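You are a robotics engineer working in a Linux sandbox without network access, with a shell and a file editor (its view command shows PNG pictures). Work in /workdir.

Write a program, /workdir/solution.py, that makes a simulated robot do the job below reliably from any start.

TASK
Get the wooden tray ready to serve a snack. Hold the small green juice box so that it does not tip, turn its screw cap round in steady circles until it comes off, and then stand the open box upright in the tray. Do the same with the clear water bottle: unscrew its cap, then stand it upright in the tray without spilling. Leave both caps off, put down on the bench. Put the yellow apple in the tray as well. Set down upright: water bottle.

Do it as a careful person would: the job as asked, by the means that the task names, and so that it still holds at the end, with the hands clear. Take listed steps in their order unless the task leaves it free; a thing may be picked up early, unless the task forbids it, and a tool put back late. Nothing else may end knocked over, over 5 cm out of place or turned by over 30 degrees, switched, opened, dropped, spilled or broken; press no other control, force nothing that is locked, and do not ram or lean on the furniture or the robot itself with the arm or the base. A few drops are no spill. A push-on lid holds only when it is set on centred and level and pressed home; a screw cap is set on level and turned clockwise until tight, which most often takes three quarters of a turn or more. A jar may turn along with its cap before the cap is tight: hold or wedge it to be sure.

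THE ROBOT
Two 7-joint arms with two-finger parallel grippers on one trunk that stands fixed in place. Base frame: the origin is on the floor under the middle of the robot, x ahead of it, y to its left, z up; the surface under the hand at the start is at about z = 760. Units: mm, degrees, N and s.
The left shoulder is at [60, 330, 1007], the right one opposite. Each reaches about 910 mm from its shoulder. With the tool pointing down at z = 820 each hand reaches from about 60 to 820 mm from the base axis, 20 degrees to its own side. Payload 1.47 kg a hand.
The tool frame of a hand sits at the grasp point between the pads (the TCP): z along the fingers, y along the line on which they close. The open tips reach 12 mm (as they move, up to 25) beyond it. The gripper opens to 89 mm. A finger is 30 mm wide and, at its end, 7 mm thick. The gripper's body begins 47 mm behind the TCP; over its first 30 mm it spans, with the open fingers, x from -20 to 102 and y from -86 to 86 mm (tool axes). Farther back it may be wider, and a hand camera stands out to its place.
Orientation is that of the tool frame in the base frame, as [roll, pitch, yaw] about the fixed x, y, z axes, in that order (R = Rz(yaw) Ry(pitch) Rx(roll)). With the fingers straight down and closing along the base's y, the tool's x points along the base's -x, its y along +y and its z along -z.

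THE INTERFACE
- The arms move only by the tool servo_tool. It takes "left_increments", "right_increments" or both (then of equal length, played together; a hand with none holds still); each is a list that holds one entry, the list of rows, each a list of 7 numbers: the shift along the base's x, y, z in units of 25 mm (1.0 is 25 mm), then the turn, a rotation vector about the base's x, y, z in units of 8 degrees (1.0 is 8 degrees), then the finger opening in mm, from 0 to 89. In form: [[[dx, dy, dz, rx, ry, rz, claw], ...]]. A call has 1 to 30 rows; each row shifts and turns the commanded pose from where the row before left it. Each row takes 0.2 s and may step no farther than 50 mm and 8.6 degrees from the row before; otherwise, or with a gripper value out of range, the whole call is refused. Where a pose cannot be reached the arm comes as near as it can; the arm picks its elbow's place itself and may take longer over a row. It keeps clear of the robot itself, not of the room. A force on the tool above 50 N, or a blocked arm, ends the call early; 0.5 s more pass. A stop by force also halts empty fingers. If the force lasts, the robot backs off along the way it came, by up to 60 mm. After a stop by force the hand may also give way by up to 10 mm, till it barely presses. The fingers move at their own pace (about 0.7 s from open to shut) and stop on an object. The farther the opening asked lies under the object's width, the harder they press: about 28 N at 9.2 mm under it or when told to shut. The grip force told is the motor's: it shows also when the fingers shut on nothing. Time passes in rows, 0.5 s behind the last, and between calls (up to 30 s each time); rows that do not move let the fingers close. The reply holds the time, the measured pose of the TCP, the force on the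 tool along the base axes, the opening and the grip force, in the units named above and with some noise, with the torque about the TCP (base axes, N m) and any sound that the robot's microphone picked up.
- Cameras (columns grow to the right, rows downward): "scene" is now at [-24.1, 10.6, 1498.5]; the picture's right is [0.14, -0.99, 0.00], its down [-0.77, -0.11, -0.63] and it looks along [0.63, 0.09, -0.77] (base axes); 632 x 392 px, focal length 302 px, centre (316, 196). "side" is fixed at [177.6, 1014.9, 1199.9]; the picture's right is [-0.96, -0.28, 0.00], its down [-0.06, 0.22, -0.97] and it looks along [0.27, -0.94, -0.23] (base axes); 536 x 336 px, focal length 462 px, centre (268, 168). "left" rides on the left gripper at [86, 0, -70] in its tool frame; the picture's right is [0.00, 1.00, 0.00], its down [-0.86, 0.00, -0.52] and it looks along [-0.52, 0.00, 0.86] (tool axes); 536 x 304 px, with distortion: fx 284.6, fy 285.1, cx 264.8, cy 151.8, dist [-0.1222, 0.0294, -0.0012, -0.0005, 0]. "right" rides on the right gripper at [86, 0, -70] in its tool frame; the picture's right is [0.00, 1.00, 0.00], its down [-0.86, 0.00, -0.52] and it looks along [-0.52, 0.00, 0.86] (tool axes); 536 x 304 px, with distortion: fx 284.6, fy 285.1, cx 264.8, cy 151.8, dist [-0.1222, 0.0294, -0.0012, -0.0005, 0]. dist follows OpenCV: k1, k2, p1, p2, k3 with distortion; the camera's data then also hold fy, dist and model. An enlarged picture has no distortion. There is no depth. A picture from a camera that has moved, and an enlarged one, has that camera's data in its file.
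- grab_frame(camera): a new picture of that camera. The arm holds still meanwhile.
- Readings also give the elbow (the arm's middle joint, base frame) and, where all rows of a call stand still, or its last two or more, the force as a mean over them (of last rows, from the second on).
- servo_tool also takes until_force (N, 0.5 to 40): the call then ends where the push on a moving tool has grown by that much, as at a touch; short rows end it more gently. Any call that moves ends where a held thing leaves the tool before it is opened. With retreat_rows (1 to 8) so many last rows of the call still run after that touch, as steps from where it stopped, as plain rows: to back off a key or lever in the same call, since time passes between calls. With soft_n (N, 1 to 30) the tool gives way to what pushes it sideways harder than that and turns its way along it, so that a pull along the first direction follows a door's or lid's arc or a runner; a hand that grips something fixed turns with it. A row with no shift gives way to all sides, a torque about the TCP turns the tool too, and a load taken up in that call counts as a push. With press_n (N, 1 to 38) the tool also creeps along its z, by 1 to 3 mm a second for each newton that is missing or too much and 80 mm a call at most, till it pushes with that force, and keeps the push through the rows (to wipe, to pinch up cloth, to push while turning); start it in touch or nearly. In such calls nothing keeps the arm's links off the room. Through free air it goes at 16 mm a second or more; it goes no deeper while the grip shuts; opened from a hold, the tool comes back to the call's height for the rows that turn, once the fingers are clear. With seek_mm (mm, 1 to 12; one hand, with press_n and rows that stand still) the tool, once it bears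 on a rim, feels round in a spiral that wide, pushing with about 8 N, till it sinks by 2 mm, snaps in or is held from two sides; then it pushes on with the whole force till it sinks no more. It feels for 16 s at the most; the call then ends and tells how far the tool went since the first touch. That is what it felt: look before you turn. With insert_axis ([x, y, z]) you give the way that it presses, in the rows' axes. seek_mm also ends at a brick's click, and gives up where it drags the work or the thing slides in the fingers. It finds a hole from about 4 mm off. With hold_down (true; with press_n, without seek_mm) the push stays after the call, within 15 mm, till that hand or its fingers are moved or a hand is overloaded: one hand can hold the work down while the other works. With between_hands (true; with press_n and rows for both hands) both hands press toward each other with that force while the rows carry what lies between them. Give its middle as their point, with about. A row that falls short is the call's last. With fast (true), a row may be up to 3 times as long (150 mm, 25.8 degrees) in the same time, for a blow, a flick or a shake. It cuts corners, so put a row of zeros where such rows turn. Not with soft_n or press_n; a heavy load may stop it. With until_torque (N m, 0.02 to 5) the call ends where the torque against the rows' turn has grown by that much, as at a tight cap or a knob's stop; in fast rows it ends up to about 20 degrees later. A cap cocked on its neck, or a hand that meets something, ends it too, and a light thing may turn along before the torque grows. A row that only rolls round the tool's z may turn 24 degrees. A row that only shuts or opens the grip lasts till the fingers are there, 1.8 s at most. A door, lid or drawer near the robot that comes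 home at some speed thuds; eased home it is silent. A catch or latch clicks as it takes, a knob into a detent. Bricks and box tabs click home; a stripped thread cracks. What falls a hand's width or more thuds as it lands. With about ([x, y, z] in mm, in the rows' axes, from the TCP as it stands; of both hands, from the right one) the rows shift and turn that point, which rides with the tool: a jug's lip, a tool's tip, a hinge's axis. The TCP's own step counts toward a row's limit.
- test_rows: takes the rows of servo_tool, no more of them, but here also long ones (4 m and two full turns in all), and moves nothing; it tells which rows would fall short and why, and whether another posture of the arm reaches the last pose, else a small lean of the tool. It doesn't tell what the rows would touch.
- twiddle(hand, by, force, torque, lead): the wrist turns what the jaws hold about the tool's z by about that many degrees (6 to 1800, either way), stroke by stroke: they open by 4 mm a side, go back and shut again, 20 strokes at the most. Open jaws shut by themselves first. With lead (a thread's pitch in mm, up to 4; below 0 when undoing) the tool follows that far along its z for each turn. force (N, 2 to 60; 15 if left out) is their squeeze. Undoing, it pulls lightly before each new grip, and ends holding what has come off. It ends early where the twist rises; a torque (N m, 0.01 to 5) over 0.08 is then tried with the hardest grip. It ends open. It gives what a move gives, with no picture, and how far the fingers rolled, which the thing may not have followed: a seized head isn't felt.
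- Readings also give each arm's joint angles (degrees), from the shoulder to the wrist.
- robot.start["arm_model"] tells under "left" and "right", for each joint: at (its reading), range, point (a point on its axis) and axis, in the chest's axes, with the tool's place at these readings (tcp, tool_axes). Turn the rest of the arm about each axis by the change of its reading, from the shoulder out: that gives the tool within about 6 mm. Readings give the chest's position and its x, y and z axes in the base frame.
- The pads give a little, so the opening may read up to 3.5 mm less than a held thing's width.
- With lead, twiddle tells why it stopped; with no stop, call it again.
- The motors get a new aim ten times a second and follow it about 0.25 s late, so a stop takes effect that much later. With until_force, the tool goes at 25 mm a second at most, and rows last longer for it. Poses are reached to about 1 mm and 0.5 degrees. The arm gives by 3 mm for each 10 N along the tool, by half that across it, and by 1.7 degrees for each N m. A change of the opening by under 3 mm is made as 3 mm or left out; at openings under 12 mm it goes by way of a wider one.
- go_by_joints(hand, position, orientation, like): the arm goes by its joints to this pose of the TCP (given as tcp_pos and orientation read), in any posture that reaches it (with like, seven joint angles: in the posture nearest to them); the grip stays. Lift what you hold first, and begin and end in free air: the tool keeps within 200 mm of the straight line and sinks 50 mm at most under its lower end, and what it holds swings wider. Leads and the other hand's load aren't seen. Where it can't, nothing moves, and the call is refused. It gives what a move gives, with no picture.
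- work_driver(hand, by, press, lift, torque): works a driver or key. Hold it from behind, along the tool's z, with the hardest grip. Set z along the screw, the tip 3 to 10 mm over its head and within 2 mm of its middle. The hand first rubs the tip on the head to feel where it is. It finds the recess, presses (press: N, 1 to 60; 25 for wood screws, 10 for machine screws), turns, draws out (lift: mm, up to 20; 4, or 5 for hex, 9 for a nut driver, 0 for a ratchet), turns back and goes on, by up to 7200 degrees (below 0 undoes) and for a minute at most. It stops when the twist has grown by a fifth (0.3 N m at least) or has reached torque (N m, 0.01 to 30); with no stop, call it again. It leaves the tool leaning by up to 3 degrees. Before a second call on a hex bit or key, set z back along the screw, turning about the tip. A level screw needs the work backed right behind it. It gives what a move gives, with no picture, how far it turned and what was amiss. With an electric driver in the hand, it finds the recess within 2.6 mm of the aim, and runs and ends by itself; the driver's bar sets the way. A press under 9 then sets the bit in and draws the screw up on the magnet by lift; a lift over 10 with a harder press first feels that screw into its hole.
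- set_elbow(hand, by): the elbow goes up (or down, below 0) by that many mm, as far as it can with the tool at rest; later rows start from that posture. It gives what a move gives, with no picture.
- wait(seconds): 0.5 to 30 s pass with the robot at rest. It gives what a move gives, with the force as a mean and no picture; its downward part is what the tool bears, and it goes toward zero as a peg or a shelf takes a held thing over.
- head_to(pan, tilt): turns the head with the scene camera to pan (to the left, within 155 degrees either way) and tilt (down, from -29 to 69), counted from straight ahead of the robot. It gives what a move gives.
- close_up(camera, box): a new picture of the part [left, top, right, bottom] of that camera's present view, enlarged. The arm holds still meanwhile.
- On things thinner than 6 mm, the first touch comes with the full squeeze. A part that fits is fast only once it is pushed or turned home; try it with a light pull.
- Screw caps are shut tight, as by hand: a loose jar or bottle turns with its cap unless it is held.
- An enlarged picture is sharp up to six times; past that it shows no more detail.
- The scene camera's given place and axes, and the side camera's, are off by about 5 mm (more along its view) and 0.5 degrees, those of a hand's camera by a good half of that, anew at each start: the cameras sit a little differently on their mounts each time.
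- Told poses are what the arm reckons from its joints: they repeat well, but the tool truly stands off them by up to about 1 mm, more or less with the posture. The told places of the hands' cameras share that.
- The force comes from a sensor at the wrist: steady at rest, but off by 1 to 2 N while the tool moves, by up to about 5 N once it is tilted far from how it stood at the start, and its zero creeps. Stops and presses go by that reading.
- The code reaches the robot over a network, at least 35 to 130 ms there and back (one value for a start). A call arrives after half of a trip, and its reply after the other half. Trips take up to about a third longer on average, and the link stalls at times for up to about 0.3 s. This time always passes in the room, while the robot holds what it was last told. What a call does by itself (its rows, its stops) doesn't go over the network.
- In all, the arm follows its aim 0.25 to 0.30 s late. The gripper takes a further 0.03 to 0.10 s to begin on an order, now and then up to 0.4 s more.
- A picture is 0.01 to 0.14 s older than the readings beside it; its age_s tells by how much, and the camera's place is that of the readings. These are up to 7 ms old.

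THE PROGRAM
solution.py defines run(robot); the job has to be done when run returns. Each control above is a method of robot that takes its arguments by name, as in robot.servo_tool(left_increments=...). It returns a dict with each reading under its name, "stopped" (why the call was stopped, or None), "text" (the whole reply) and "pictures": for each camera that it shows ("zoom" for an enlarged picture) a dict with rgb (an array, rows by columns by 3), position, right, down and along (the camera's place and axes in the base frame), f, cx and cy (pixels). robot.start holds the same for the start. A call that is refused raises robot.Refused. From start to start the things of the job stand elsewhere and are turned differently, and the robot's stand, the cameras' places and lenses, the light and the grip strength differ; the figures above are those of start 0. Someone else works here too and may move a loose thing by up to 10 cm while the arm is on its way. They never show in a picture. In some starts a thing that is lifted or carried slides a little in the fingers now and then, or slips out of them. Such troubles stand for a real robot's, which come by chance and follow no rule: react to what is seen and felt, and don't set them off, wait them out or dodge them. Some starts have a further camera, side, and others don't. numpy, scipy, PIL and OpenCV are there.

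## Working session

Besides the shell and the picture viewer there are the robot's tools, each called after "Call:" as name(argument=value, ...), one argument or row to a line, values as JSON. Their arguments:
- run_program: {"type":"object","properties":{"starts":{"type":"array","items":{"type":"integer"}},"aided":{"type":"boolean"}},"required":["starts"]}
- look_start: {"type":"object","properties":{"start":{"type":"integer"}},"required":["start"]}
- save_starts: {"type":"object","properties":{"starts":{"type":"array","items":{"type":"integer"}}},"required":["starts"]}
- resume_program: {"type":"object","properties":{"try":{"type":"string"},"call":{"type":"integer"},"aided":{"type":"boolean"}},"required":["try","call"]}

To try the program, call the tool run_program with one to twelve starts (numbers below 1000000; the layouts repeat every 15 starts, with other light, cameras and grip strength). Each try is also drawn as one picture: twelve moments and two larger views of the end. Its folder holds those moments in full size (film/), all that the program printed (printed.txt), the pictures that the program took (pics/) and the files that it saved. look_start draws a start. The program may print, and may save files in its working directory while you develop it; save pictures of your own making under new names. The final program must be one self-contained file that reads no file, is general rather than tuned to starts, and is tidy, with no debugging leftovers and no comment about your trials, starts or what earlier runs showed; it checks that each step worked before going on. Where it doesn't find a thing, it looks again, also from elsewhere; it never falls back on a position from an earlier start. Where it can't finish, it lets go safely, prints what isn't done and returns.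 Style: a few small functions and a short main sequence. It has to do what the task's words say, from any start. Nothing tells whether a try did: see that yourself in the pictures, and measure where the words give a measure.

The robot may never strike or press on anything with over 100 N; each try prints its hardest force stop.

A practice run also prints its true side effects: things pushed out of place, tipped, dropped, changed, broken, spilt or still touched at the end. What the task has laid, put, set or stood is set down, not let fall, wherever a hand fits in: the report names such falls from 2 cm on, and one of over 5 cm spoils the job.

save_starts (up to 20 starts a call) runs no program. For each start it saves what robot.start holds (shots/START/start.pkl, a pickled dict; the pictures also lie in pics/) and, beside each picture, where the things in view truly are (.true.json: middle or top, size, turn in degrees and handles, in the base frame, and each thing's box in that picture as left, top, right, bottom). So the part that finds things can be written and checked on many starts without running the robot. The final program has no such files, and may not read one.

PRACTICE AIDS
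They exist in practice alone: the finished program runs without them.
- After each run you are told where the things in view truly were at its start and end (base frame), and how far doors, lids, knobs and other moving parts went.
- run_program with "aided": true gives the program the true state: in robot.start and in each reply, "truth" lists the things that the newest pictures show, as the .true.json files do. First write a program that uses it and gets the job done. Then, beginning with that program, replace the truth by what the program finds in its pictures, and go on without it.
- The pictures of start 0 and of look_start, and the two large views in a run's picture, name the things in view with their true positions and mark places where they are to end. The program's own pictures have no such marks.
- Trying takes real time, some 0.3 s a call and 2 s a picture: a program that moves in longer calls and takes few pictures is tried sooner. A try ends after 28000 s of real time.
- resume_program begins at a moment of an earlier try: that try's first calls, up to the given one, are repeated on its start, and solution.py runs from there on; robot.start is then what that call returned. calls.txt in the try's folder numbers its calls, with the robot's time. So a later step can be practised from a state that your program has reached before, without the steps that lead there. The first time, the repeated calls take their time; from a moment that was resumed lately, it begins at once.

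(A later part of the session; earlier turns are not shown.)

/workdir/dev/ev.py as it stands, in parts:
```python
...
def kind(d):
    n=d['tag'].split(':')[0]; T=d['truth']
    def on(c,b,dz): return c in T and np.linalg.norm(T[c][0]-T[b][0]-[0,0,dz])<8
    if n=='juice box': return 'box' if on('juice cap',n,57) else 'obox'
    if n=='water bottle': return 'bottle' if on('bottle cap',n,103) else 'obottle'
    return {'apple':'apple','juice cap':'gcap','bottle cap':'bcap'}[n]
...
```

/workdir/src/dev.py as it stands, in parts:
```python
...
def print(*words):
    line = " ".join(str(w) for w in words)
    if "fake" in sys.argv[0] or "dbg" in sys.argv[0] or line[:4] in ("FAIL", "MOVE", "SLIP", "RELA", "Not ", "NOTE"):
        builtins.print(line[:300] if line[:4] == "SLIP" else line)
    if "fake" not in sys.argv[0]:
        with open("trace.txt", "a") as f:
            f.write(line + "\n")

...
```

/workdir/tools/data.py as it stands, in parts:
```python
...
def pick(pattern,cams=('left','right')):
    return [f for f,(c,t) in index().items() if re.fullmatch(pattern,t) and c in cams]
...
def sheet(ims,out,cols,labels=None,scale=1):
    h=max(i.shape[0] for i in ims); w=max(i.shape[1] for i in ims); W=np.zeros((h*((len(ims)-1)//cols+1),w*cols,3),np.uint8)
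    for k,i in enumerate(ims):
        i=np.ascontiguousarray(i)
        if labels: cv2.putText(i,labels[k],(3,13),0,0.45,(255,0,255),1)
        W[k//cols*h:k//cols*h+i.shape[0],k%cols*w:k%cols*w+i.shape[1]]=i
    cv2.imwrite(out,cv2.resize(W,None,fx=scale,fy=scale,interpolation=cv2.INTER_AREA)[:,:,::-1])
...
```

```bash
cd /workdir; cat src/e_job.py
```

```text
# ---------------------------------------------------------------- handling things

GRIPS = {"juice box": dict(height=92, pitches=(90, 70, 50), squeeze=4),
         "water bottle": dict(height=112, pitches=(8,), squeeze=6),
         "apple": dict(height=35, pitches=(90, 70, 50), squeeze=5)}
HOLD_HEIGHT = {"juice box": 58, "water bottle": 112}
LEVELS = ((BENCH + 20, 0), (TRAY_RIM + 25, 5), (BENCH + 150, 25), (BENCH + 245, 50))
WRIST = np.array([[0.0, 0.0, -247.0]])
CAP_FOOT = {"juice box": 110, "water bottle": 203}


def look_from_above(robot, arm, point, distance):
    headings = bearing(point - arm.points[0]) + np.array([0, 30, -30, 60, -60])
    poses = [tool_pose(point + UP * distance, heading, 59) for heading in headings]
    robot.hover(arm, [raised(moved(pose, by=-pose[:3, :3] @ [86, 0, -70]), FREE_AIR) for pose in poses])


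def locate(robot, thing):
    """Look at a thing from straight above with the nearer hand."""
    arm = robot.arms[bool(thing.foot[1] < 0)]
    robot.park(robot.other(arm))
    look_from_above(robot, arm, thing.foot, 420)
    seen = see(robot, thing, [arm.name], "above")
    thing.foot, thing.yaw = seen.foot, seen.yaw
    robot.park(arm)


def width_across(thing, heading):
    return thing.widths[int(abs(wrapped(heading - thing.yaw, 180)) > 45) % len(thing.widths)]


def headings_for(thing):
    return thing.yaw + np.arange(0, 360, 90) if len(thing.widths) > 1 else np.arange(0, 360, 15)


def opening_for(thing):
    return min(max(thing.widths) + 24, 89)


def approach_route(foot, height, heading, pitch):
    grip = tool_pose(foot + UP * height, heading, pitch)
    near = moved(grip, back=65)
    return [raised(near, FREE_AIR), near, grip]


def load_balls(thing, pose):
    """Balls that cover a thing, in the frame of the tool that holds it."""
    heights = np.linspace(0.6 * thing.radius, max(thing.height - thing.radius, 0.6 * thing.radius), 5)
    centres = (thing.foot + heights[:, None] * UP - pose[:3, 3]) @ pose[:3, :3]
    return np.c_[centres, np.full(5, thing.radius)]


def plan_carry(robot, arm, joints, pose, thing, places):
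    """Plans to take a held thing to one of the places, each (foot, turns, cost), and to leave it there."""
    routes, costs = [], []
    for foot, turns, cost in places:
        middle = (thing.foot + foot) / 2
        bends = ((middle, 0), ([thing.foot[0], foot[1], 0], 10), ([500, middle[1] / 2, 0], 15))
        for turn, (bend, detour), (level, toll) in product(turns, bends, LEVELS):
            if level > foot[2] + 15:
                stops = zip((thing.foot, bend, foot), (0, turn / 2, turn))
                flight = [carried(pose, thing.foot, [x, y, level], part) for (x, y, _), part in stops]
                end = moved(flight[-1], up=foot[2] - level)
                routes.append([pose, *flight, end, moved(end, back=50), raised(moved(end, back=50), FREE_AIR)])
                costs.append(cost + detour + toll + abs(turn) / 10)
    routes, costs = np.array(routes)[np.argsort(costs)], np.sort(costs)
    reach = in_reach(arm, routes[:, 4])
    routes, costs = routes[reach], costs[reach]
    loaded = robot.planner(arm, opening_for(thing), thing, load_balls(thing, pose))
    for first in range(0, len(routes), 600):
        index = first + loaded.passable(routes[first:first + 600, 1:5])
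        plans = len(index) and robot.planner(arm, opening_for(thing), thing).from_posture(joints, routes[index], costs[index])
        if plans:
            return plans
    return []


def plan_pick(robot, thing, places):
    """Plans to grip a thing such that it can then be carried to one of the places."""
    grip, picks, good = GRIPS[thing.name], [], []
    routes = [approach_route(thing.foot, grip["height"], heading, pitch)
              for heading in headings_for(thing) for pitch in grip["pitches"]]
    for arm in robot.arms:
        plans = robot.planner(arm, opening_for(thing), thing).from_any_posture(routes, np.zeros(len(routes)))
        picks += list({plan.index: plan for plan in plans[::-1]}.values())
    for pick in sorted(picks, key=lambda plan: -plan.score)[:30]:
        carries = plan_carry(robot, pick.arm, pick.last, pick.route[-1], thing, places)
        if carries:
            good.append(replace(pick, score=pick.score + carries[0].score))
        if len(good) == 6:
            break
    return sorted(good, key=lambda plan: -plan.score)


def take(robot, thing, plans):
    """Close a hand on a thing; gives that arm, or None if the thing was not where it had been seen."""
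    plan = robot.swing(plans)
    arm, (entry, near, grip) = plan.arm, plan.route
    robot.fingers(arm, opening_for(thing))
    print("take", thing.name, arm.name, round(plan.score), "pitch", np.degrees(np.arcsin(-grip[2, 2])).round())
    for pose, tag in ((entry, "entry"), (moved(near, up=90), "over"), (near, "near"), (moved(grip, back=30), "close"), (grip, "grip")):
        robot.move(arm, [pose], 60)
        seen = see(robot, thing, [arm.name], tag)
        if np.linalg.norm(seen.foot - thing.foot) > 10:
            print("MOVED at", tag)
            thing.foot, thing.yaw = seen.foot, seen.yaw
            robot.move(arm, [near, entry][tag in ("entry", "over"):])
            robot.park(arm)
            return None
    width = width_across(thing, heading_of(grip))
    robot.fingers(arm, width - GRIPS[thing.name]["squeeze"])
    see(robot, thing, [arm.name], "gripped")
    return arm


def carry(robot, arm, thing, places):
    """Take the held thing to one of the places and set it down; False if there is no way or it slips out."""
    plans = plan_carry(robot, arm, arm.joints, arm.pose, thing, places)
    if not plans:
        print("NOTE no carry")
        let_go(robot, arm, thing)
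        return False
    start, lifted, bend, over, end, away, clear = plans[0].route
    print("carry", thing.name, round(plans[0].score), end[:3, 3], np.degrees(plans[0].last).round())
    foot = placed(end, ((thing.foot - start[:3, 3]) @ start[:3, :3])[None])[0]
    stopped = robot.move(arm, [lifted], 60)
    see(robot, thing, [arm.name], "lifted")
    stopped = stopped or robot.move(arm, [bend, over], 100)
    see(robot, thing, [arm.name, robot.other(arm).name], "overplace")
    if not stopped:
        robot.move(arm, [moved(end, up=12)], 25, until_force=6) or robot.move(arm, [moved(end, up=-6)], 8, until_force=4)
        see(robot, thing, [arm.name], "down")
    robot.fingers(arm, opening_for(thing))
    robot.move(arm, [moved(arm.pose, back=50)], 50)
    seen = see(robot, thing, [arm.name], "released")
    robot.rise(arm)
    seen = see(robot, thing, [arm.name], "risen")
    thing.foot, thing.yaw = seen.foot, seen.yaw
    robot.park(arm)
    if stopped:
        print("SLIP", stopped)
    return not stopped


def transport(robot, thing, places):
    for attempt in range(6):
        locate(robot, thing)
        t = time.time()
        plans = plan_pick(robot, thing, places())
        print("plan_pick", time.time() - t, [(p.arm.name, round(p.score)) for p in plans])
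        if plans and (plans[0].score > -45 or attempt % 2):
            arm = take(robot, thing, plans)
            if arm and carry(robot, arm, thing, places()):
                return
            continue
        relays = [(spot, np.arange(-120, 121, 20), abs(spot[1] - 40) / 5) for spot in bench_spots(robot, 90)[0]]
        plans = plan_pick(robot, thing, relays)
        print("RELAY", len(plans))
        if not plans:
            raise Failed(f"no hand can move the {thing.name}")
        arm = take(robot, thing, plans)
        if arm:
            carry(robot, arm, thing, relays)
    raise Failed(f"the {thing.name} could not be moved")


def bench_spots(robot, room, ignore=None):
    spots = np.array([[x, y, BENCH] for x in (385, 420, 455) for y in range(-440, 441, 40)], float)
    gaps = room_gap(spots + 10 * UP, [thing for thing in robot.things if thing is not ignore])
    return spots[gaps > room], gaps[gaps > room]


def tray_spots(tray, thing):
    lengthwise, reach = direction(tray.yaw), TRAY_HALF - 34 - thing.radius
    return np.array([[*tray.foot[:2], TRAY_FLOOR] + a * lengthwise + b * np.cross(UP, lengthwise)
                     for a in np.linspace(-reach[0], reach[0], 8) for b in np.linspace(-reach[1], reach[1], 5)])


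def in_reach(arm, poses):
    return np.linalg.norm(placed(poses, WRIST)[:, 0] - arm.points[0], axis=1) < 710


def landings(robot, thing, tray):
    """The balls that the gripper and the thing would fill, for each way of setting it down in the tray."""
    grip, ways = GRIPS[thing.name], []
    balls = np.r_[gripper_balls(opening_for(thing)), [[0, 0, 0, thing.radius]]]
    for arm in robot.arms:
        poses = np.array([tool_pose(spot + UP * grip["height"], bearing(spot - arm.points[0]) + turn, pitch)
                          for spot, turn, pitch in product(tray_spots(tray, thing), (-30, 0, 30), grip["pitches"])])
        centres = placed(poses[in_reach(arm, poses)], balls[:, :3])
        ways.append(centres[(room_gap(centres, robot.things) - balls[:, 3]).min(1) > 10])
    return np.concatenate(ways), balls[:, 3]


def tray_places(robot, thing, tray, later):
    """Places in the tray; each costs the more, the fewer ways it leaves for the later things."""
    seen = see(robot, tray, ["right"], "check")
    tray.foot, tray.yaw = seen.foot, seen.yaw
    spots = tray_spots(tray, thing)
    costs = np.zeros(len(spots))
    for centres, radii in (landings(robot, other, tray) for other in later):
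        left = [((post_gap(centres, spot, thing.radius, thing.height) - radii).min(1) > 18).sum() for spot in spots]
        costs -= 30 * np.log((np.array(left) + 0.1) / (len(centres) + 0.1))
    return [(spot, np.arange(-120, 121, 20), cost) for spot, cost in zip(spots, costs)]


def cap_routes(foot, height, heading):
    routes = []
    for start in (heading - 90, heading + 90):
        sweep = [tool_pose(foot + UP * (height + 26), start + turn, 90) for turn in (0, 90, 180)]
        routes.append([raised(moved(sweep[0], up=80), FREE_AIR), *sweep, moved(sweep[2], up=50)])
    return routes


def plan_hold(robot, thing, stands):
    """Plans to hold a thing from the side at one of the stands, each (foot, heading, cost)."""
    routes = [approach_route(foot, HOLD_HEIGHT[thing.name], heading, 8) for foot, heading, _ in stands]
    holds, good = [], []
    for arm in robot.arms:
        plans = robot.planner(arm, opening_for(thing), thing).from_any_posture(routes, [s[2] for s in stands])
        holds += list({plan.index: plan for plan in plans[::-1]}.values())
    for hold in sorted(holds, key=lambda plan: -plan.score)[:30]:
        foot, heading, _ = stands[hold.index]
        turner = robot.planner(robot.other(hold.arm), 48, thing, other_joints=hold.last)
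        turns = turner.from_any_posture(cap_routes(foot, CAP_FOOT[thing.name], heading), [0, 0], 200)
        if turns:
            good.append(replace(hold, score=hold.score + turns[0].score / 2))
        if len(good) == 5:
            break
    return sorted(good, key=lambda plan: -plan.score)


def hold(robot, thing):
    """Grip a container from the side, first moving it into the open if it is hemmed in."""
    for attempt in range(5):
        locate(robot, thing)
        t = time.time()
        plans = plan_hold(robot, thing, [(thing.foot, heading, 0) for heading in headings_for(thing)])
        print("plan_hold", time.time() - t, [(p.arm.name, round(p.score)) for p in plans])
        if plans and (plans[0].score > 15 or attempt):
            arm = take(robot, thing, plans)
            if arm:
                return arm
            continue
        spots, _ = bench_spots(robot, 90, thing)
        stands = [(spot, heading, np.linalg.norm(spot - thing.foot) / 30)
                  for spot in spots for heading in (-105, -15, 15, 105)]
        better = plan_hold(robot, thing, stands)
        print("plan_hold elsewhere", time.time() - t, [(p.arm.name, round(p.score), stands[p.index][:2]) for p in better])
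        places = lambda: [(stands[p.index][0], wrapped(stands[p.index][1] - headings_for(thing)), -p.score) for p in better]
        transport(robot, thing, places)
    raise Failed(f"the {thing.name} could not be held")


def unscrew(robot, holder, thing):
    arm, cap = robot.other(holder), thing.cap
    seen = see(robot, cap, [holder.name], "held")
    cap.foot = seen.foot
    routes = cap_routes(cap.foot, 0, heading_of(holder.pose))
    plan = robot.swing(robot.planner(arm, 48, thing).from_any_posture(routes, [0, 0], 400))
    print("cap plan", round(plan.score), np.degrees(plan.last).round())
    robot.fingers(arm, 2 * cap.radius + 20)
    for pose, tag in ((moved(plan.route[3], up=60), "b"), (moved(plan.route[1], up=60), "a")):
        if tag == "b":
            robot.move(arm, [moved(p, up=60) for p in plan.route[1:3]])
        else:
            robot.move(arm, [moved(plan.route[2], up=60)])
        robot.move(arm, [pose])
        see(robot, cap, [arm.name], "over" + tag)
    robot.move(arm, [plan.route[1]], 25, until_force=8)
    see(robot, cap, [arm.name, holder.name], "around")
    robot.fingers(arm, 2 * cap.radius - 7)
    for _ in range(8):
        reply = robot.call("twiddle", hand=arm.name, by=-180, lead=-3, force=25, torque=1.5)
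        if "come off" in str(reply["stopped"]):
            break
        robot.fingers(arm, 2 * cap.radius + 16)
        robot.move(arm, [carried(arm.pose, arm.pose[:3, 3], arm.pose[:3, 3], turn) for turn in (-90, -180)])
    else:
        raise Failed("cap")
    arm.asked = 2 * cap.radius - 7
    robot.move(arm, [moved(arm.pose, up=40)], 25, until_force=8)
    cap.foot = arm.pose[:3, 3] - 26 * UP
    see(robot, cap, [arm.name, holder.name], "off")
    plans = plan_cap(robot, arm, cap)
    holding = bool(plans)
    if not holding:
        let_go(robot, holder, thing)
        plans = plan_cap(robot, arm, cap)
    if not plans:
        raise Failed("no place for the cap")
    route = plans[0].route
    print("cap to", route[3][:3, 3], round(plans[0].score))
    stopped = robot.move(arm, [route[1], route[2], moved(route[3], up=30)])
    if stopped:
        print("SLIP cap", stopped)
    see(robot, cap, [arm.name], "capover")
    if not stopped:
        robot.move(arm, [moved(route[3], up=8)], 25, until_force=6) or robot.move(arm, [moved(route[3], up=-6)], 8, until_force=4)
    robot.fingers(arm, 2 * cap.radius + 20)
    robot.move(arm, [moved(arm.pose, up=90)])
    cap.foot = see(robot, cap, [arm.name], "capdown").foot
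    robot.things.append(cap)
    robot.rise(arm)
    robot.park(arm)
    return holding


def plan_cap(robot, arm, cap):
    routes, costs = [], []
    for spot, gap in zip(*bench_spots(robot, 60)):
        for turn, level in product((45, 0, -45, -90, -135), (arm.pose[2, 3], max(arm.pose[2, 3], FREE_AIR - 30))):
            end = carried(arm.pose, cap.foot, spot, turn)
            routes.append([arm.pose, raised(arm.pose, level), raised(end, level), end])
            costs.append(np.linalg.norm(spot - cap.foot) / 30 - min(gap, 120) / 6 + (level - arm.pose[2, 3]) / 20)
    return robot.planner(arm, 48).from_posture(arm.joints, np.array(routes), costs)


def let_go(robot, arm, thing):
    robot.fingers(arm, opening_for(thing))
    robot.move(arm, [moved(arm.pose, back=65)], 50)
    robot.rise(arm)
    robot.park(arm)


def run(controls):
    robot = Robot(controls)
    note_truth(controls.start)
    box = Thing("juice box", 31, 121, (38, 48), Thing("juice cap", 13.5, 11, (27,)))
    bottle = Thing("water bottle", 32, 216, (64,), Thing("bottle cap", 16, 13, (32,)))
    apple, tray = Thing("apple", 38, 66, (75,)), Thing("tray", 244, 66)
    try:
        for arm in robot.arms:
            robot.park(arm)
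        for thing in (box, bottle, apple, tray):
            seen = see(robot, thing, ["left", "right", "scene"] * (thing is tray), "parked")
            thing.foot, thing.yaw = seen.foot, seen.yaw
            robot.things.append(thing)
        look_from_above(robot, robot.arms[0], tray.foot * [0.85, 1, 1], 560)
        see(robot, tray, ["left"], "above")
        robot.park(robot.arms[0])
        for thing, later in ((box, [bottle, apple]), (bottle, [apple])):
            holder = hold(robot, thing)
            if unscrew(robot, holder, thing):
                places = tray_places(robot, thing, tray, later)
                plans = plan_carry(robot, holder, holder.joints, holder.pose, thing, places)
                print("direct", plans and plans[0].score)
                if plans and plans[0].score > -25:
                    if carry(robot, holder, thing, places):
                        continue
                else:
                    let_go(robot, holder, thing)
            transport(robot, thing, lambda: tray_places(robot, thing, tray, later))
        transport(robot, apple, lambda: tray_places(robot, apple, tray, []))
        look_from_above(robot, robot.arms[0], tray.foot * [0.85, 1, 1], 560)
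        see(robot, tray, ["left"], "final")
        robot.park(robot.arms[0])
    except Failed as problem:
        print("FAILED", problem)
```

```bash
cd /workdir; cat dev/vision.py dev/ev.py tools/data.py tools/fake.py tools/events.py tools/ortho.py tools/mont.py
```

```text
import numpy as np, cv2
from scipy.optimize import least_squares
BENCH=760.; UP=np.array([0,0,1.])
FAN = np.array([[np.cos(a), np.sin(a)] for a in np.radians(np.arange(0, 360, 10))])

def rings(*profile):
    return np.array([[*(radius * way), height] for radius, height in profile for way in FAN])

def slab(*profile):
    return np.array([[a * x, b * y, height] for x, y, height in profile for a in (-1, 1) for b in (-1, 1)])

class View:
    def __init__(self, picture):
        self.position = np.array(picture["position"])
        self.axes = np.array([picture["right"], picture["down"], picture["along"]])
        self.lens = np.array([[picture["f"], 0, picture["cx"]], [0, picture.get("fy", picture["f"]), picture["cy"]], [0, 0, 1]])
        rgb = cv2.undistort(picture["rgb"], self.lens, np.array(picture.get("dist", np.zeros(5))))
        self.rgb = cv2.GaussianBlur(rgb.astype(np.float32), (0, 0), 0.6) + 4
        green = self.rgb[..., 1]
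        red, blue = np.log(self.rgb[..., 0] / green), np.log(self.rgb[..., 2] / green)
        for spread in (0.16, 0.07):
            grey = (np.hypot(red, blue) < spread) & (green > 60) & (green < 245)
            if grey.any():
                red, blue = red - np.median(red[grey]), blue - np.median(blue[grey])
        self.red,self.blue=red,blue
        self.masks = {"green": (blue < -0.2) & (red < 0.75 * blue), "blue": (blue > 0.27) & (red < -0.1),
                      "yellow": (blue < -0.45) & (red > 0) & (red < -0.33 * blue),
                      "wood": (blue < -0.36) & (red > -0.4 * blue),
                      "dark": (green < 75) & (np.hypot(red, blue) < 0.15)}

    def pixels(self, points):
        seen = (points - self.position) @ (self.lens @ self.axes).T
        return seen[..., :2] / np.maximum(seen[..., 2:], 1)

    def point(self, pixel, height):
        ray = np.linalg.solve(self.lens @ self.axes, [*pixel, 1])
        return self.position + ray * (height - self.position[2]) / min(ray[2], -1e-3)

    def blobs(self, colour):
        mask = cv2.morphologyEx(self.masks[colour].astype(np.uint8), cv2.MORPH_CLOSE, np.ones((5, 5)))
        hidden = cv2.morphologyEx(self.masks["dark"].astype(np.uint8), cv2.MORPH_OPEN, np.ones((7, 7)))
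        hidden = cv2.dilate(hidden, np.ones((7, 7)), borderValue=1)
        for contour in cv2.findContours(mask, cv2.RETR_EXTERNAL, cv2.CHAIN_APPROX_NONE)[0]:
            if len(contour) > 20:
                ends = contour[np.argmax(contour[:, 0] @ FAN.T, 0), 0]
                yield ends, hidden[ends[:, 1], ends[:, 0]] == 0

def spin(points, yaw):
    c, s = np.cos(np.radians(yaw)), np.sin(np.radians(yaw))
    return points @ np.array([[c, s, 0], [-s, c, 0], [0, 0, 1]])

def fit(view, ends, free, shape, floor, yaws):
    extent = (ends * FAN).sum(1) + 0.8
    def misfit(place):
        over = (view.pixels(spin(shape, place[2]) + [place[0], place[1], floor]) @ FAN.T).max(0) - extent
        return np.where(free, over, np.minimum(over, 0))
    start = view.point(ends.mean(0), floor + shape[:, 2].mean())
    best = min((least_squares(misfit, [*start[:2], yaw], loss="soft_l1", max_nfev=30) for yaw in yaws), key=lambda r: r.cost)
    size = (extent + np.roll(extent, 18)).mean()
    return best.x, np.abs(best.fun[free]).mean(), size, best.fun
import sys; sys.path[:0]=['tools','dev']; from data import *; from vision import *
np.set_printoptions(precision=1,suppress=True,linewidth=200)
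BODY=slab((24,19,0),(24,19,104))
SH={'box':('green',np.r_[BODY,rings((13.5,121))],(0,45,90,135),59),'obox':('green',BODY,(0,45,90,135),59),
 'bottle':('blue',rings((16,199),(16,216)),(0,),106.5),'obottle':('blue',rings((16,199),(16,203)),(0,),106.5),
 'apple':('yellow',rings((20,3),(32,17),(37.5,36),(34,52),(20,64)),(0,),33),'gcap':('green',rings((13.5,0),(13.5,11)),(0,),5.5),'bcap':('blue',rings((16,0),(16,13)),(0,),6.5)}
NAME={'box':'juice box','obox':'juice box','bottle':'water bottle','obottle':'water bottle','apple':'apple','gcap':'juice cap','bcap':'bottle cap'}
def kind(d):
    n=d['tag'].split(':')[0]; T=d['truth']
    def on(c,b,dz): return c in T and np.linalg.norm(T[c][0]-T[b][0]-[0,0,dz])<8
    if n=='juice box': return 'box' if on('juice cap',n,57) else 'obox'
    if n=='water bottle': return 'bottle' if on('bottle cap',n,103) else 'obottle'
    return {'apple':'apple','juice cap':'gcap','bottle cap':'bcap'}[n]
if __name__=='__main__':
    import collections
    R=collections.defaultdict(list)
    for f in pick(sys.argv[1]):
        d=get(f); k=kind(d); col,shape,yaws,h=SH[k]; c,yaw,tilt=d['truth'][NAME[k]]
        if tilt>2: continue
        v=View(d['picture']); floor=772 if c[2]-h>766 else 760
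        res=[fit(v,e,fr,shape,floor,yaws)+(fr.sum(),) for e,fr in v.blobs(col) if fr.sum()>8]
        res.sort(key=lambda r:np.hypot(*(r[0][:2]-c[:2])))
        key=(k,d['tag'].split(':')[1])
        if not res or np.hypot(*(res[0][0][:2]-c[:2]))>25: R[key].append([np.nan]*7+[lab(f)]); continue
        r=res[0]; other=min([x[1]/(x[2]+15) for x in res[1:]]+[9])
        R[key].append([np.hypot(*(r[0][:2]-c[:2])),abs((r[0][2]-yaw+90)%180-90) if len(yaws)>1 else 0,r[1],r[1]/(r[2]+15)*100,r[2],r[4],other*100,lab(f)])
    for key,rows in sorted(R.items()):
        a=np.array([r[:7] for r in rows],float); miss=[r[7] for r in rows if np.isnan(r[0])]; w=np.nanargmax(a[:,3]) if len(miss)<len(rows) else 0; a=a[~np.isnan(a[:,0])]
        if len(a): print(key,len(rows),'err',np.percentile(a[:,0],[50,90,100]),'yaw',np.percentile(a[:,1],[50,100]),'rel%',np.percentile(a[:,3],[50,90,100]),rows[w][7],'size %.0f'%np.median(a[:,4]),'free',np.percentile(a[:,5],[0,50]),'false %.1f'%a[:,6].min(),'miss',len(miss),miss[:3])
        else: print(key,'all missed',len(rows))
import pickle,glob,re,numpy as np,cv2,os
def index():
    cache='view/index.pkl'; idx=pickle.load(open(cache,'rb')) if os.path.exists(cache) else {}
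    for f in sorted(glob.glob('runs/*/look_*.pkl')):
        if f not in idx:
            d=pickle.load(open(f,'rb')); idx[f]=(d['camera'],d['tag'])
    pickle.dump(idx,open(cache,'wb')); return idx
def pick(pattern,cams=('left','right')):
    return [f for f,(c,t) in index().items() if re.fullmatch(pattern,t) and c in cams]
def get(f): return pickle.load(open(f,'rb'))
def sheet(ims,out,cols,labels=None,scale=1):
    h=max(i.shape[0] for i in ims); w=max(i.shape[1] for i in ims); W=np.zeros((h*((len(ims)-1)//cols+1),w*cols,3),np.uint8)
    for k,i in enumerate(ims):
        i=np.ascontiguousarray(i)
        if labels: cv2.putText(i,labels[k],(3,13),0,0.45,(255,0,255),1)
        W[k//cols*h:k//cols*h+i.shape[0],k%cols*w:k%cols*w+i.shape[1]]=i
    cv2.imwrite(out,cv2.resize(W,None,fx=scale,fy=scale,interpolation=cv2.INTER_AREA)[:,:,::-1])
def lab(f): return re.sub(r'runs/0*(\d+)_start(\d+)/look_(\d+).pkl',r'\1/\2/\3',f)
if __name__=='__main__':
    import sys
    fs=pick(sys.argv[1]); n=int(sys.argv[2]); fs=[fs[i] for i in np.linspace(0,len(fs)-1,min(n,len(fs))).astype(int)]
    sheet([get(f)['picture']['rgb'].copy() for f in fs],'view/s.png',3,[lab(f)+' '+get(f)['tag'] for f in fs])
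"""Kinematic stand-in for the robot, to test planning offline."""
import sys,pickle,json,time,io,contextlib,importlib.util
import numpy as np
from scipy.spatial.transform import Rotation
def load(path='solution.py'):
    spec=importlib.util.spec_from_file_location('sol',path); S=importlib.util.module_from_spec(spec); sys.modules['sol']=S; spec.loader.exec_module(S); return S
H={'juice box':59,'water bottle':106.5,'apple':33,'juice cap':5.5,'bottle cap':6.5}
def layout(s):
    if s<15:
        T={x['name']:x for x in json.load(open(f'shots/{s}/pics/000_scene.true.json'))['things']}
        return {n:[np.array(T[n].get('centre',T[n].get('top')),float),T[n]['yaw']] for n in('juice box','water bottle','apple','tray')}
    r=np.random.default_rng(s)
    while True:
        L={'juice box':[np.array([r.uniform(280,520),r.uniform(-260,300),819]),r.uniform(-180,180)],
           'water bottle':[np.array([r.uniform(270,500),r.uniform(-60,450),866.5]),0.],
           'apple':[np.array([r.uniform(275,490),r.uniform(-390,-60),793]),0.],
           'tray':[np.array([r.uniform(600,870),r.uniform(-30,230),772]),r.uniform(-180,180)]}
        P=np.array([L[n][0] for n in('juice box','water bottle','apple')])
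        d=np.linalg.norm(P[:,None,:2]-P[:,:2],axis=-1)+1e3*np.eye(3)
        a=np.radians(L['tray'][1]); loc=(P-L['tray'][0])[:,:2]@np.array([[np.cos(a),-np.sin(a)],[np.sin(a),np.cos(a)]])
        if d.min()>98 and (np.abs(loc)-[200,140]).max(1).min()>45 and (L['tray'][0][0]>720 or r.random()<0.3): return L
class Fake:
    class Refused(Exception): pass
    def __init__(s,S,start):
        s.S=S; s.start=pickle.load(open(f'shots/{start%15}/start.pkl','rb')); s.t=0; s.calls=0
        s.arms={n:S.Arm(s.start,n) for n in('left','right')}
        s.obj=layout(start); s.held={'left':None,'right':None}; s.w={'left':88.8,'right':88.8}; s.f={'left':0,'right':0}
        s.on={'juice cap':'juice box','bottle cap':'water bottle'}; s.sync(); s.start['truth']=s.truth(); s.short=0
    def sync(s):
        for c,b in s.on.items(): s.obj[c]=[s.obj[b][0]+[0,0,56.5 if c=='juice cap' else 103],s.obj[b][1]]
    def truth(s):
        return [dict(name='lid' if 'cap' in n else n,size=[27 if n=='juice cap' else 32],centre=list(v[0]),yaw=v[1],tilt=0) for n,v in s.obj.items()]
    def reply(s,stopped=None):
        s.calls+=1
        r={'t':round(s.t,1),'stopped':stopped,'text':''}
        for n,a in s.arms.items():
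            T=a.forward(a.joints); h=s.held[n]
            wt={'juice box':2.1,'water bottle':5.3,'apple':1.8}.get(h,0)*(h is not None and s.obj[h][0][2]-H[h]>774)
            r.update({n+'_tcp_pos':list(T[:3,3]),n+'_orientation':list(Rotation.from_matrix(T[:3,:3]).as_euler('xyz',degrees=True)),n+'_joint angles':list(np.degrees(a.joints)),n+'_opening':s.w[n],n+'_gripper_force':s.f[n],n+'_force':[0,0,-wt],n+'_torque':[0,0,0]})
        return r
    def setq(s,n,q):
        a=s.arms[n]; A=a.forward(a.joints); B=a.forward(q); a.joints=q; h=s.held[n]
        if h and h not in s.on:
            D=B@np.linalg.inv(A); s.obj[h]=[D[:3,:3]@s.obj[h][0]+D[:3,3],s.obj[h][1]+np.degrees(np.arctan2(D[1,0],D[0,0]))]; s.sync()
    def floor(s,h):
        tr=s.S.Thing('tray',0,0,foot=s.obj['tray'][0],yaw=s.obj['tray'][1]) if not hasattr(s.S,'Kind') else s.S.Thing(s.S.TRAY,s.obj['tray'][0],s.obj['tray'][1])
        return 772 if s.S.tray_depth(s.obj[h][0],tr)>0 else 760
    def fingers(s,n,w):
        p=s.arms[n].forward(s.arms[n].joints)
        W=0;name=None
        for o,(c,yaw) in s.obj.items():
            if o=='tray': continue
            dz=p[2,3]-c[2]
            if np.linalg.norm(p[:2,3]-c[:2])<14 and (12<dz<28 if 'cap' in o else -20<dz<45):
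                name=o; W={'apple':75,'water bottle':64,'juice cap':27,'bottle cap':32}.get(o) or (48 if abs(s.S.wrapped(s.S.heading_of(p)-yaw,180))>45 else 38)
        if w<W: s.held[n]=name; s.w[n]=W-1; s.f[n]=min(28,3*(W-w))
        else:
            h=s.held[n]
            if h and h not in s.on: s.obj[h][0][2]=s.floor(h)+H[h]; s.sync()
            s.held[n]=None; s.w[n]=w; s.f[n]=0
    def servo_tool(s,left_increments=None,right_increments=None,until_force=None,**k):
        n='left' if left_increments else 'right'; rows=np.array((left_increments or right_increments)[0]); a=s.arms[n]
        assert len(rows)<=30 and np.linalg.norm(rows[:,:3],axis=1).max()<=2 and np.linalg.norm(rows[:,3:6],axis=1).max()<=1.075
        T=a.forward(a.joints)
        for r in rows:
            T=T.copy(); T[:3,3]+=r[:3]*25; T[:3,:3]=Rotation.from_rotvec(r[3:6]*8,degrees=True).as_matrix()@T[:3,:3]
            q,miss=a.solve(a.joints[None],T[None],6); s.setq(n,q[0]); s.t+=max(0.2,np.linalg.norm(r[:3]) if until_force else 0)
            if miss[0]>2: s.short+=1
            if not np.any(r[:6]): s.fingers(n,r[6])
            h=s.held[n]
            if until_force and h and h not in s.on and r[2]<0 and s.obj[h][0][2]-H[h]<s.floor(h): s.t+=.5; return s.reply('touch')
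        s.t+=0.6; return s.reply()
    def go_by_joints(s,hand,position,orientation,like):
        s.setq(hand,np.radians(like)); s.t+=2; return s.reply()
    def twiddle(s,hand,**k):
        a=s.arms[hand]; T=a.forward(a.joints)
        for i in range(30):
            T=T.copy(); T[:3,:3]=Rotation.from_euler('z',6,degrees=True).as_matrix()@T[:3,:3]; a.joints=a.solve(a.joints[None],T[None],4)[0][0]
        s.fingers(hand,0); s.t+=10; s.tw=getattr(s,'tw',0)+1
        if s.tw%2: s.fingers(hand,46); return s.reply()
        s.on.pop(s.held[hand]); return s.reply('it has come off its thread and is still held')
    def wait(s,seconds): s.t+=seconds; return s.reply()
    def grab_frame(s,camera): return {'pictures':{camera:None},'truth':s.truth()}
def one(start,verbose=False):
    S=load(); S.keep=lambda r,c,reply:S.note_truth(reply)
    f=Fake(S,start); out=io.StringIO(); t=time.time()
    try:
        with contextlib.redirect_stdout(out): S.run(f)
    except Exception as e:
        import traceback; out.write('FAILED '+traceback.format_exc())
    txt=out.getvalue(); open(f'view/fake_{start}.txt','w').write(txt)
    fail=[l for l in txt.splitlines() if 'FAILED' in l or 'not done' in l.lower()]
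    takes=[' '.join(l.split()[1:]) for l in txt.splitlines() if l.startswith('take')]
    return f"{start} cpu {time.time()-t:.0f} t {f.t:.0f} calls {f.calls} short {f.short} {fail or 'ok'} {takes}"
if __name__=='__main__':
    from multiprocessing import Pool
    with Pool(2,maxtasksperchild=1) as p:
        for l in p.imap(one,[int(a) for a in sys.argv[1:]]): print(l,flush=True)
"""List truth changes with the preceding trace line, to spot outside moves and slides."""
import sys,re
import numpy as np
for f in sys.argv[1:]:
    print('==',f)
    held=None; last=None; rel=None
    for l in open(f+'/trace.txt'):
        m=re.match(r'\s+([\d.]+) (\w+) (\w+) \[(.*?)\] h(\S+) F \[(.*?)\] w (\S+) (\S+)',l)
        if m: last=(float(m[1]),m[2],m[3],np.array(m[4].split(),float),float(m[7]),float(m[8]))
        if 'out of reach' in l or 'left the' in l or 'sound' in l or 'heard' in l: print('  !',l.strip()[:60],'...',l.strip()[130:420])
        m=re.match(r'\s+TRUE (.*?) \[(.*?)\] -> \[(.*?)\] (\S+) (\S+)',l)
        if m and last:
            a,b=np.array(m[2].split(),float),np.array(m[3].split(),float)
            off=b-last[3]
            if 'cap' in m[1] and np.hypot(*off[:2])<6 and off[2]>-15: continue
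            if np.hypot(*off[:2])>8: print('  free',last[0],m[1],a,b,m[4],m[5])
            else: print('  held',last[0],m[1],'dz %.0f'%off[2],'tilt',m[5],'w',last[4],last[5])
import pickle,numpy as np,cv2
def project(c,P):
    d=P-c['position']; z=d@c['along']; x=d@c['right']/z; y=d@c['down']/z
    ok=z>1
    if 'dist' in c and c['dist'] is not None:
        k1,k2,p1,p2,k3=c['dist']; r2=x*x+y*y; g=1+k1*r2+k2*r2**2+k3*r2**3
        x,y=x*g+2*p1*x*y+p2*(r2+2*x*x), y*g+p1*(r2+2*y*y)+2*p2*x*y
    return np.where(ok,c['cx']+c['f']*x,-1), np.where(ok,c['cy']+c.get('fy',c['f'])*y,-1)
def ortho(c,z=760,res=3,xr=(100,1300),yr=(-900,900)):
    X,Y=np.meshgrid(np.arange(xr[1],xr[0],-res),np.arange(yr[1],yr[0],-res),indexing='ij')
    u,v=project(c,np.stack([X,Y,np.full(X.shape,z)],-1).astype(float))
    return cv2.remap(c['rgb'],u.astype('f4'),v.astype('f4'),cv2.INTER_LINEAR)
if __name__=='__main__':
    ims=[]
    for s in (0,1,5,8,9,10,12,13,7):
        st=pickle.load(open(f'shots/{s}/start.pkl','rb'))
        im=ortho(st['pictures']['scene'])
        for x in range(200,1300,200):
            for y in range(-800,900,200):
                cv2.circle(im,((900-y)//3,(1300-x)//3),2,(255,0,0),-1)
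        cv2.putText(im,str(s),(5,20),0,0.7,(255,255,0),2)
        ims.append(im)
    cv2.imwrite('view/o.png',np.vstack([np.hstack(ims[i:i+3]) for i in (0,3,6)])[:,:,::-1])
import sys,cv2,numpy as np
out,cols,scale=sys.argv[1],int(sys.argv[2]),float(sys.argv[3]); fs=sys.argv[4:]
ims=[cv2.resize(cv2.imread(f),None,fx=scale,fy=scale,interpolation=cv2.INTER_CUBIC if scale>1 else cv2.INTER_AREA) for f in fs]
h=max(i.shape[0] for i in ims); w=max(i.shape[1] for i in ims)
W=np.zeros((h*((len(ims)-1)//cols+1),w*cols,3),np.uint8)
for k,(i,f) in enumerate(zip(ims,fs)):
    cv2.putText(i,'/'.join(f.split('/')[-3:]).replace('/pics','')[:-4],(4,14),0,0.45,(0,0,255),1)
    W[k//cols*h:k//cols*h+i.shape[0],k%cols*w:k%cols*w+i.shape[1]]=i
cv2.imwrite(out,W)
```

```bash
cd /workdir; ls runs/008_start19 | head -100 | tr '\n' ' '; echo; ls runs/009_start27 runs/010_start27 | tr '\n' ' '; echo; ls shots | tr '\n' ' '; du -sh runs; df -h . | tail -1
```

```text
calls.txt film film.png look_001.pkl look_002.pkl look_003.pkl look_004.pkl look_005.pkl look_006.pkl look_007.pkl look_008.pkl look_009.pkl look_010.pkl look_011.pkl look_012.pkl look_013.pkl look_014.pkl look_015.pkl look_016.pkl look_017.pkl look_018.pkl look_019.pkl look_020.pkl look_021.pkl look_022.pkl look_023.pkl look_024.pkl look_025.pkl look_026.pkl look_027.pkl look_028.pkl look_029.pkl look_030.pkl look_031.pkl look_032.pkl look_033.pkl look_034.pkl look_035.pkl look_036.pkl look_037.pkl look_038.pkl look_039.pkl look_040.pkl look_041.pkl look_042.pkl look_043.pkl look_044.pkl look_045.pkl look_046.pkl look_047.pkl look_048.pkl look_049.pkl look_050.pkl look_051.pkl look_052.pkl look_053.pkl look_054.pkl look_055.pkl look_056.pkl look_057.pkl look_058.pkl look_059.pkl look_060.pkl look_061.pkl look_062.pkl look_063.pkl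 look_064.pkl look_065.pkl look_066.pkl look_067.pkl look_068.pkl look_069.pkl look_070.pkl look_071.pkl look_072.pkl look_073.pkl look_074.pkl look_075.pkl look_076.pkl look_077.pkl look_078.pkl look_079.pkl look_080.pkl look_081.pkl look_082.pkl look_083.pkl look_084.pkl look_085.pkl look_086.pkl look_087.pkl look_088.pkl look_089.pkl pics printed.txt solution.py trace.txt 
runs/009_start27: calls.txt film film.png pics printed.txt solution.py  runs/010_start27: calls.txt film film.png pics printed.txt solution.py 
0 1 10 11 12 13 14 2 3 4 5 6 7 8 9 1.2G	runs
/dev/vda        252G  2.6G   79G   4% /
```

```bash
cd /workdir; export OMP_NUM_THREADS=1 OPENBLAS_NUM_THREADS=1; python3 tools/data.py 'juice box:(above|entry|over|near|close|gripped|lifted|overplace|down|released|risen)' 15; cat runs/009_start27/printed.txt | head; cat runs/010_start27/printed.txt | head
```

```text
32 36.0 15.7 None []
29 35.3 25.4 None []
26 35.3 25.7 None []
23 35.3 26.0 None []
20 35.3 25.8 None []
16 35.3 25.5 None []
10 35.3 25.7 None []
0 35.3 25.6 None []
55 57.2 10.0 None []
52 56.0 15.9 None []
49 54.0 22.0 None []
46 52.4 24.3 None []
43 52.4 23.8 None []
39 52.4 23.5 None []
33 52.4 23.7 None []
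0 52.4 23.9 None []
```

View /workdir/view/s.png

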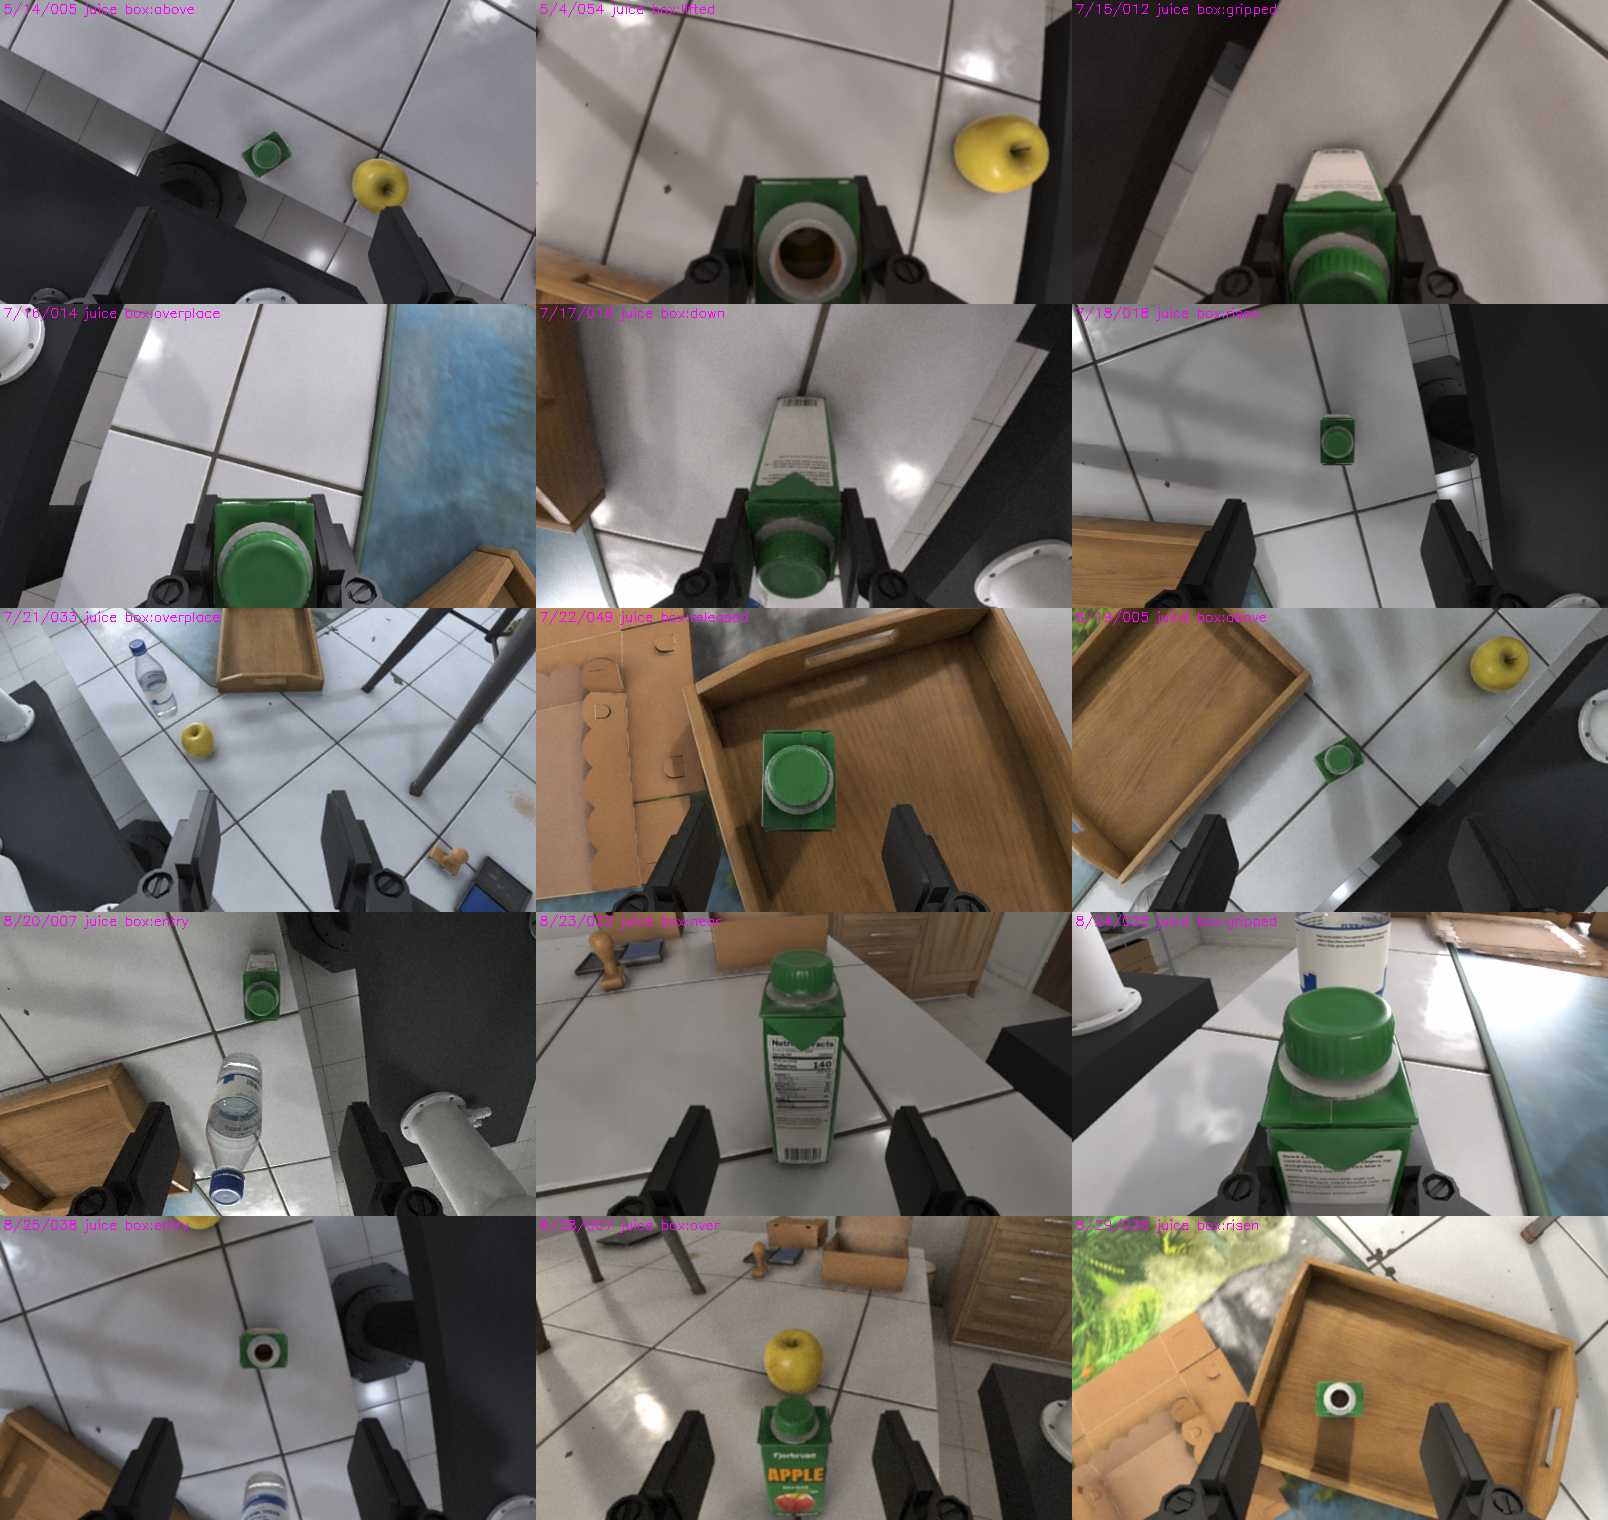

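```bash
cd /workdir; export OMP_NUM_THREADS=1 OPENBLAS_NUM_THREADS=1; cat > /tmp/a.py <<'E'
import sys; sys.path[:0]=['tools','dev']
from ev import *
import collections
C=collections.defaultdict(list)
for f in pick('water bottle:.*'):
    d=get(f)
    if d['tag'].endswith('parked'): continue
    C[(kind(d),d['tag'].split(':')[1])].append(f)
for k,v in sorted(C.items()): print(k,len(v))
fs=[]
for t,n in (('above',3),('entry',2),('over',2),('near',2),('gripped',1),('released',2),('risen',3)):
    v=C[('obottle',t)]; fs+=[v[i] for i in np.linspace(0,len(v)-1,n).astype(int)]
sheet([get(f)['picture']['rgb'].copy() for f in fs],'view/s.png',3,[lab(f)+' '+get(f)['tag'] for f in fs])
E
python3 /tmp/a.py
```

```text
('bottle', 'above') 20
('bottle', 'close') 20
('bottle', 'down') 4
('bottle', 'entry') 20
('bottle', 'grip') 20
('bottle', 'gripped') 20
('bottle', 'lifted') 4
('bottle', 'near') 20
('bottle', 'over') 20
('bottle', 'overplace') 8
('bottle', 'released') 4
('bottle', 'risen') 4
('obottle', 'above') 8
('obottle', 'close') 7
('obottle', 'down') 8
('obottle', 'entry') 7
('obottle', 'grip') 7
('obottle', 'gripped') 7
('obottle', 'lifted') 11
('obottle', 'near') 7
('obottle', 'over') 7
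('obottle', 'overplace') 20
('obottle', 'released') 9
('obottle', 'risen') 9
```

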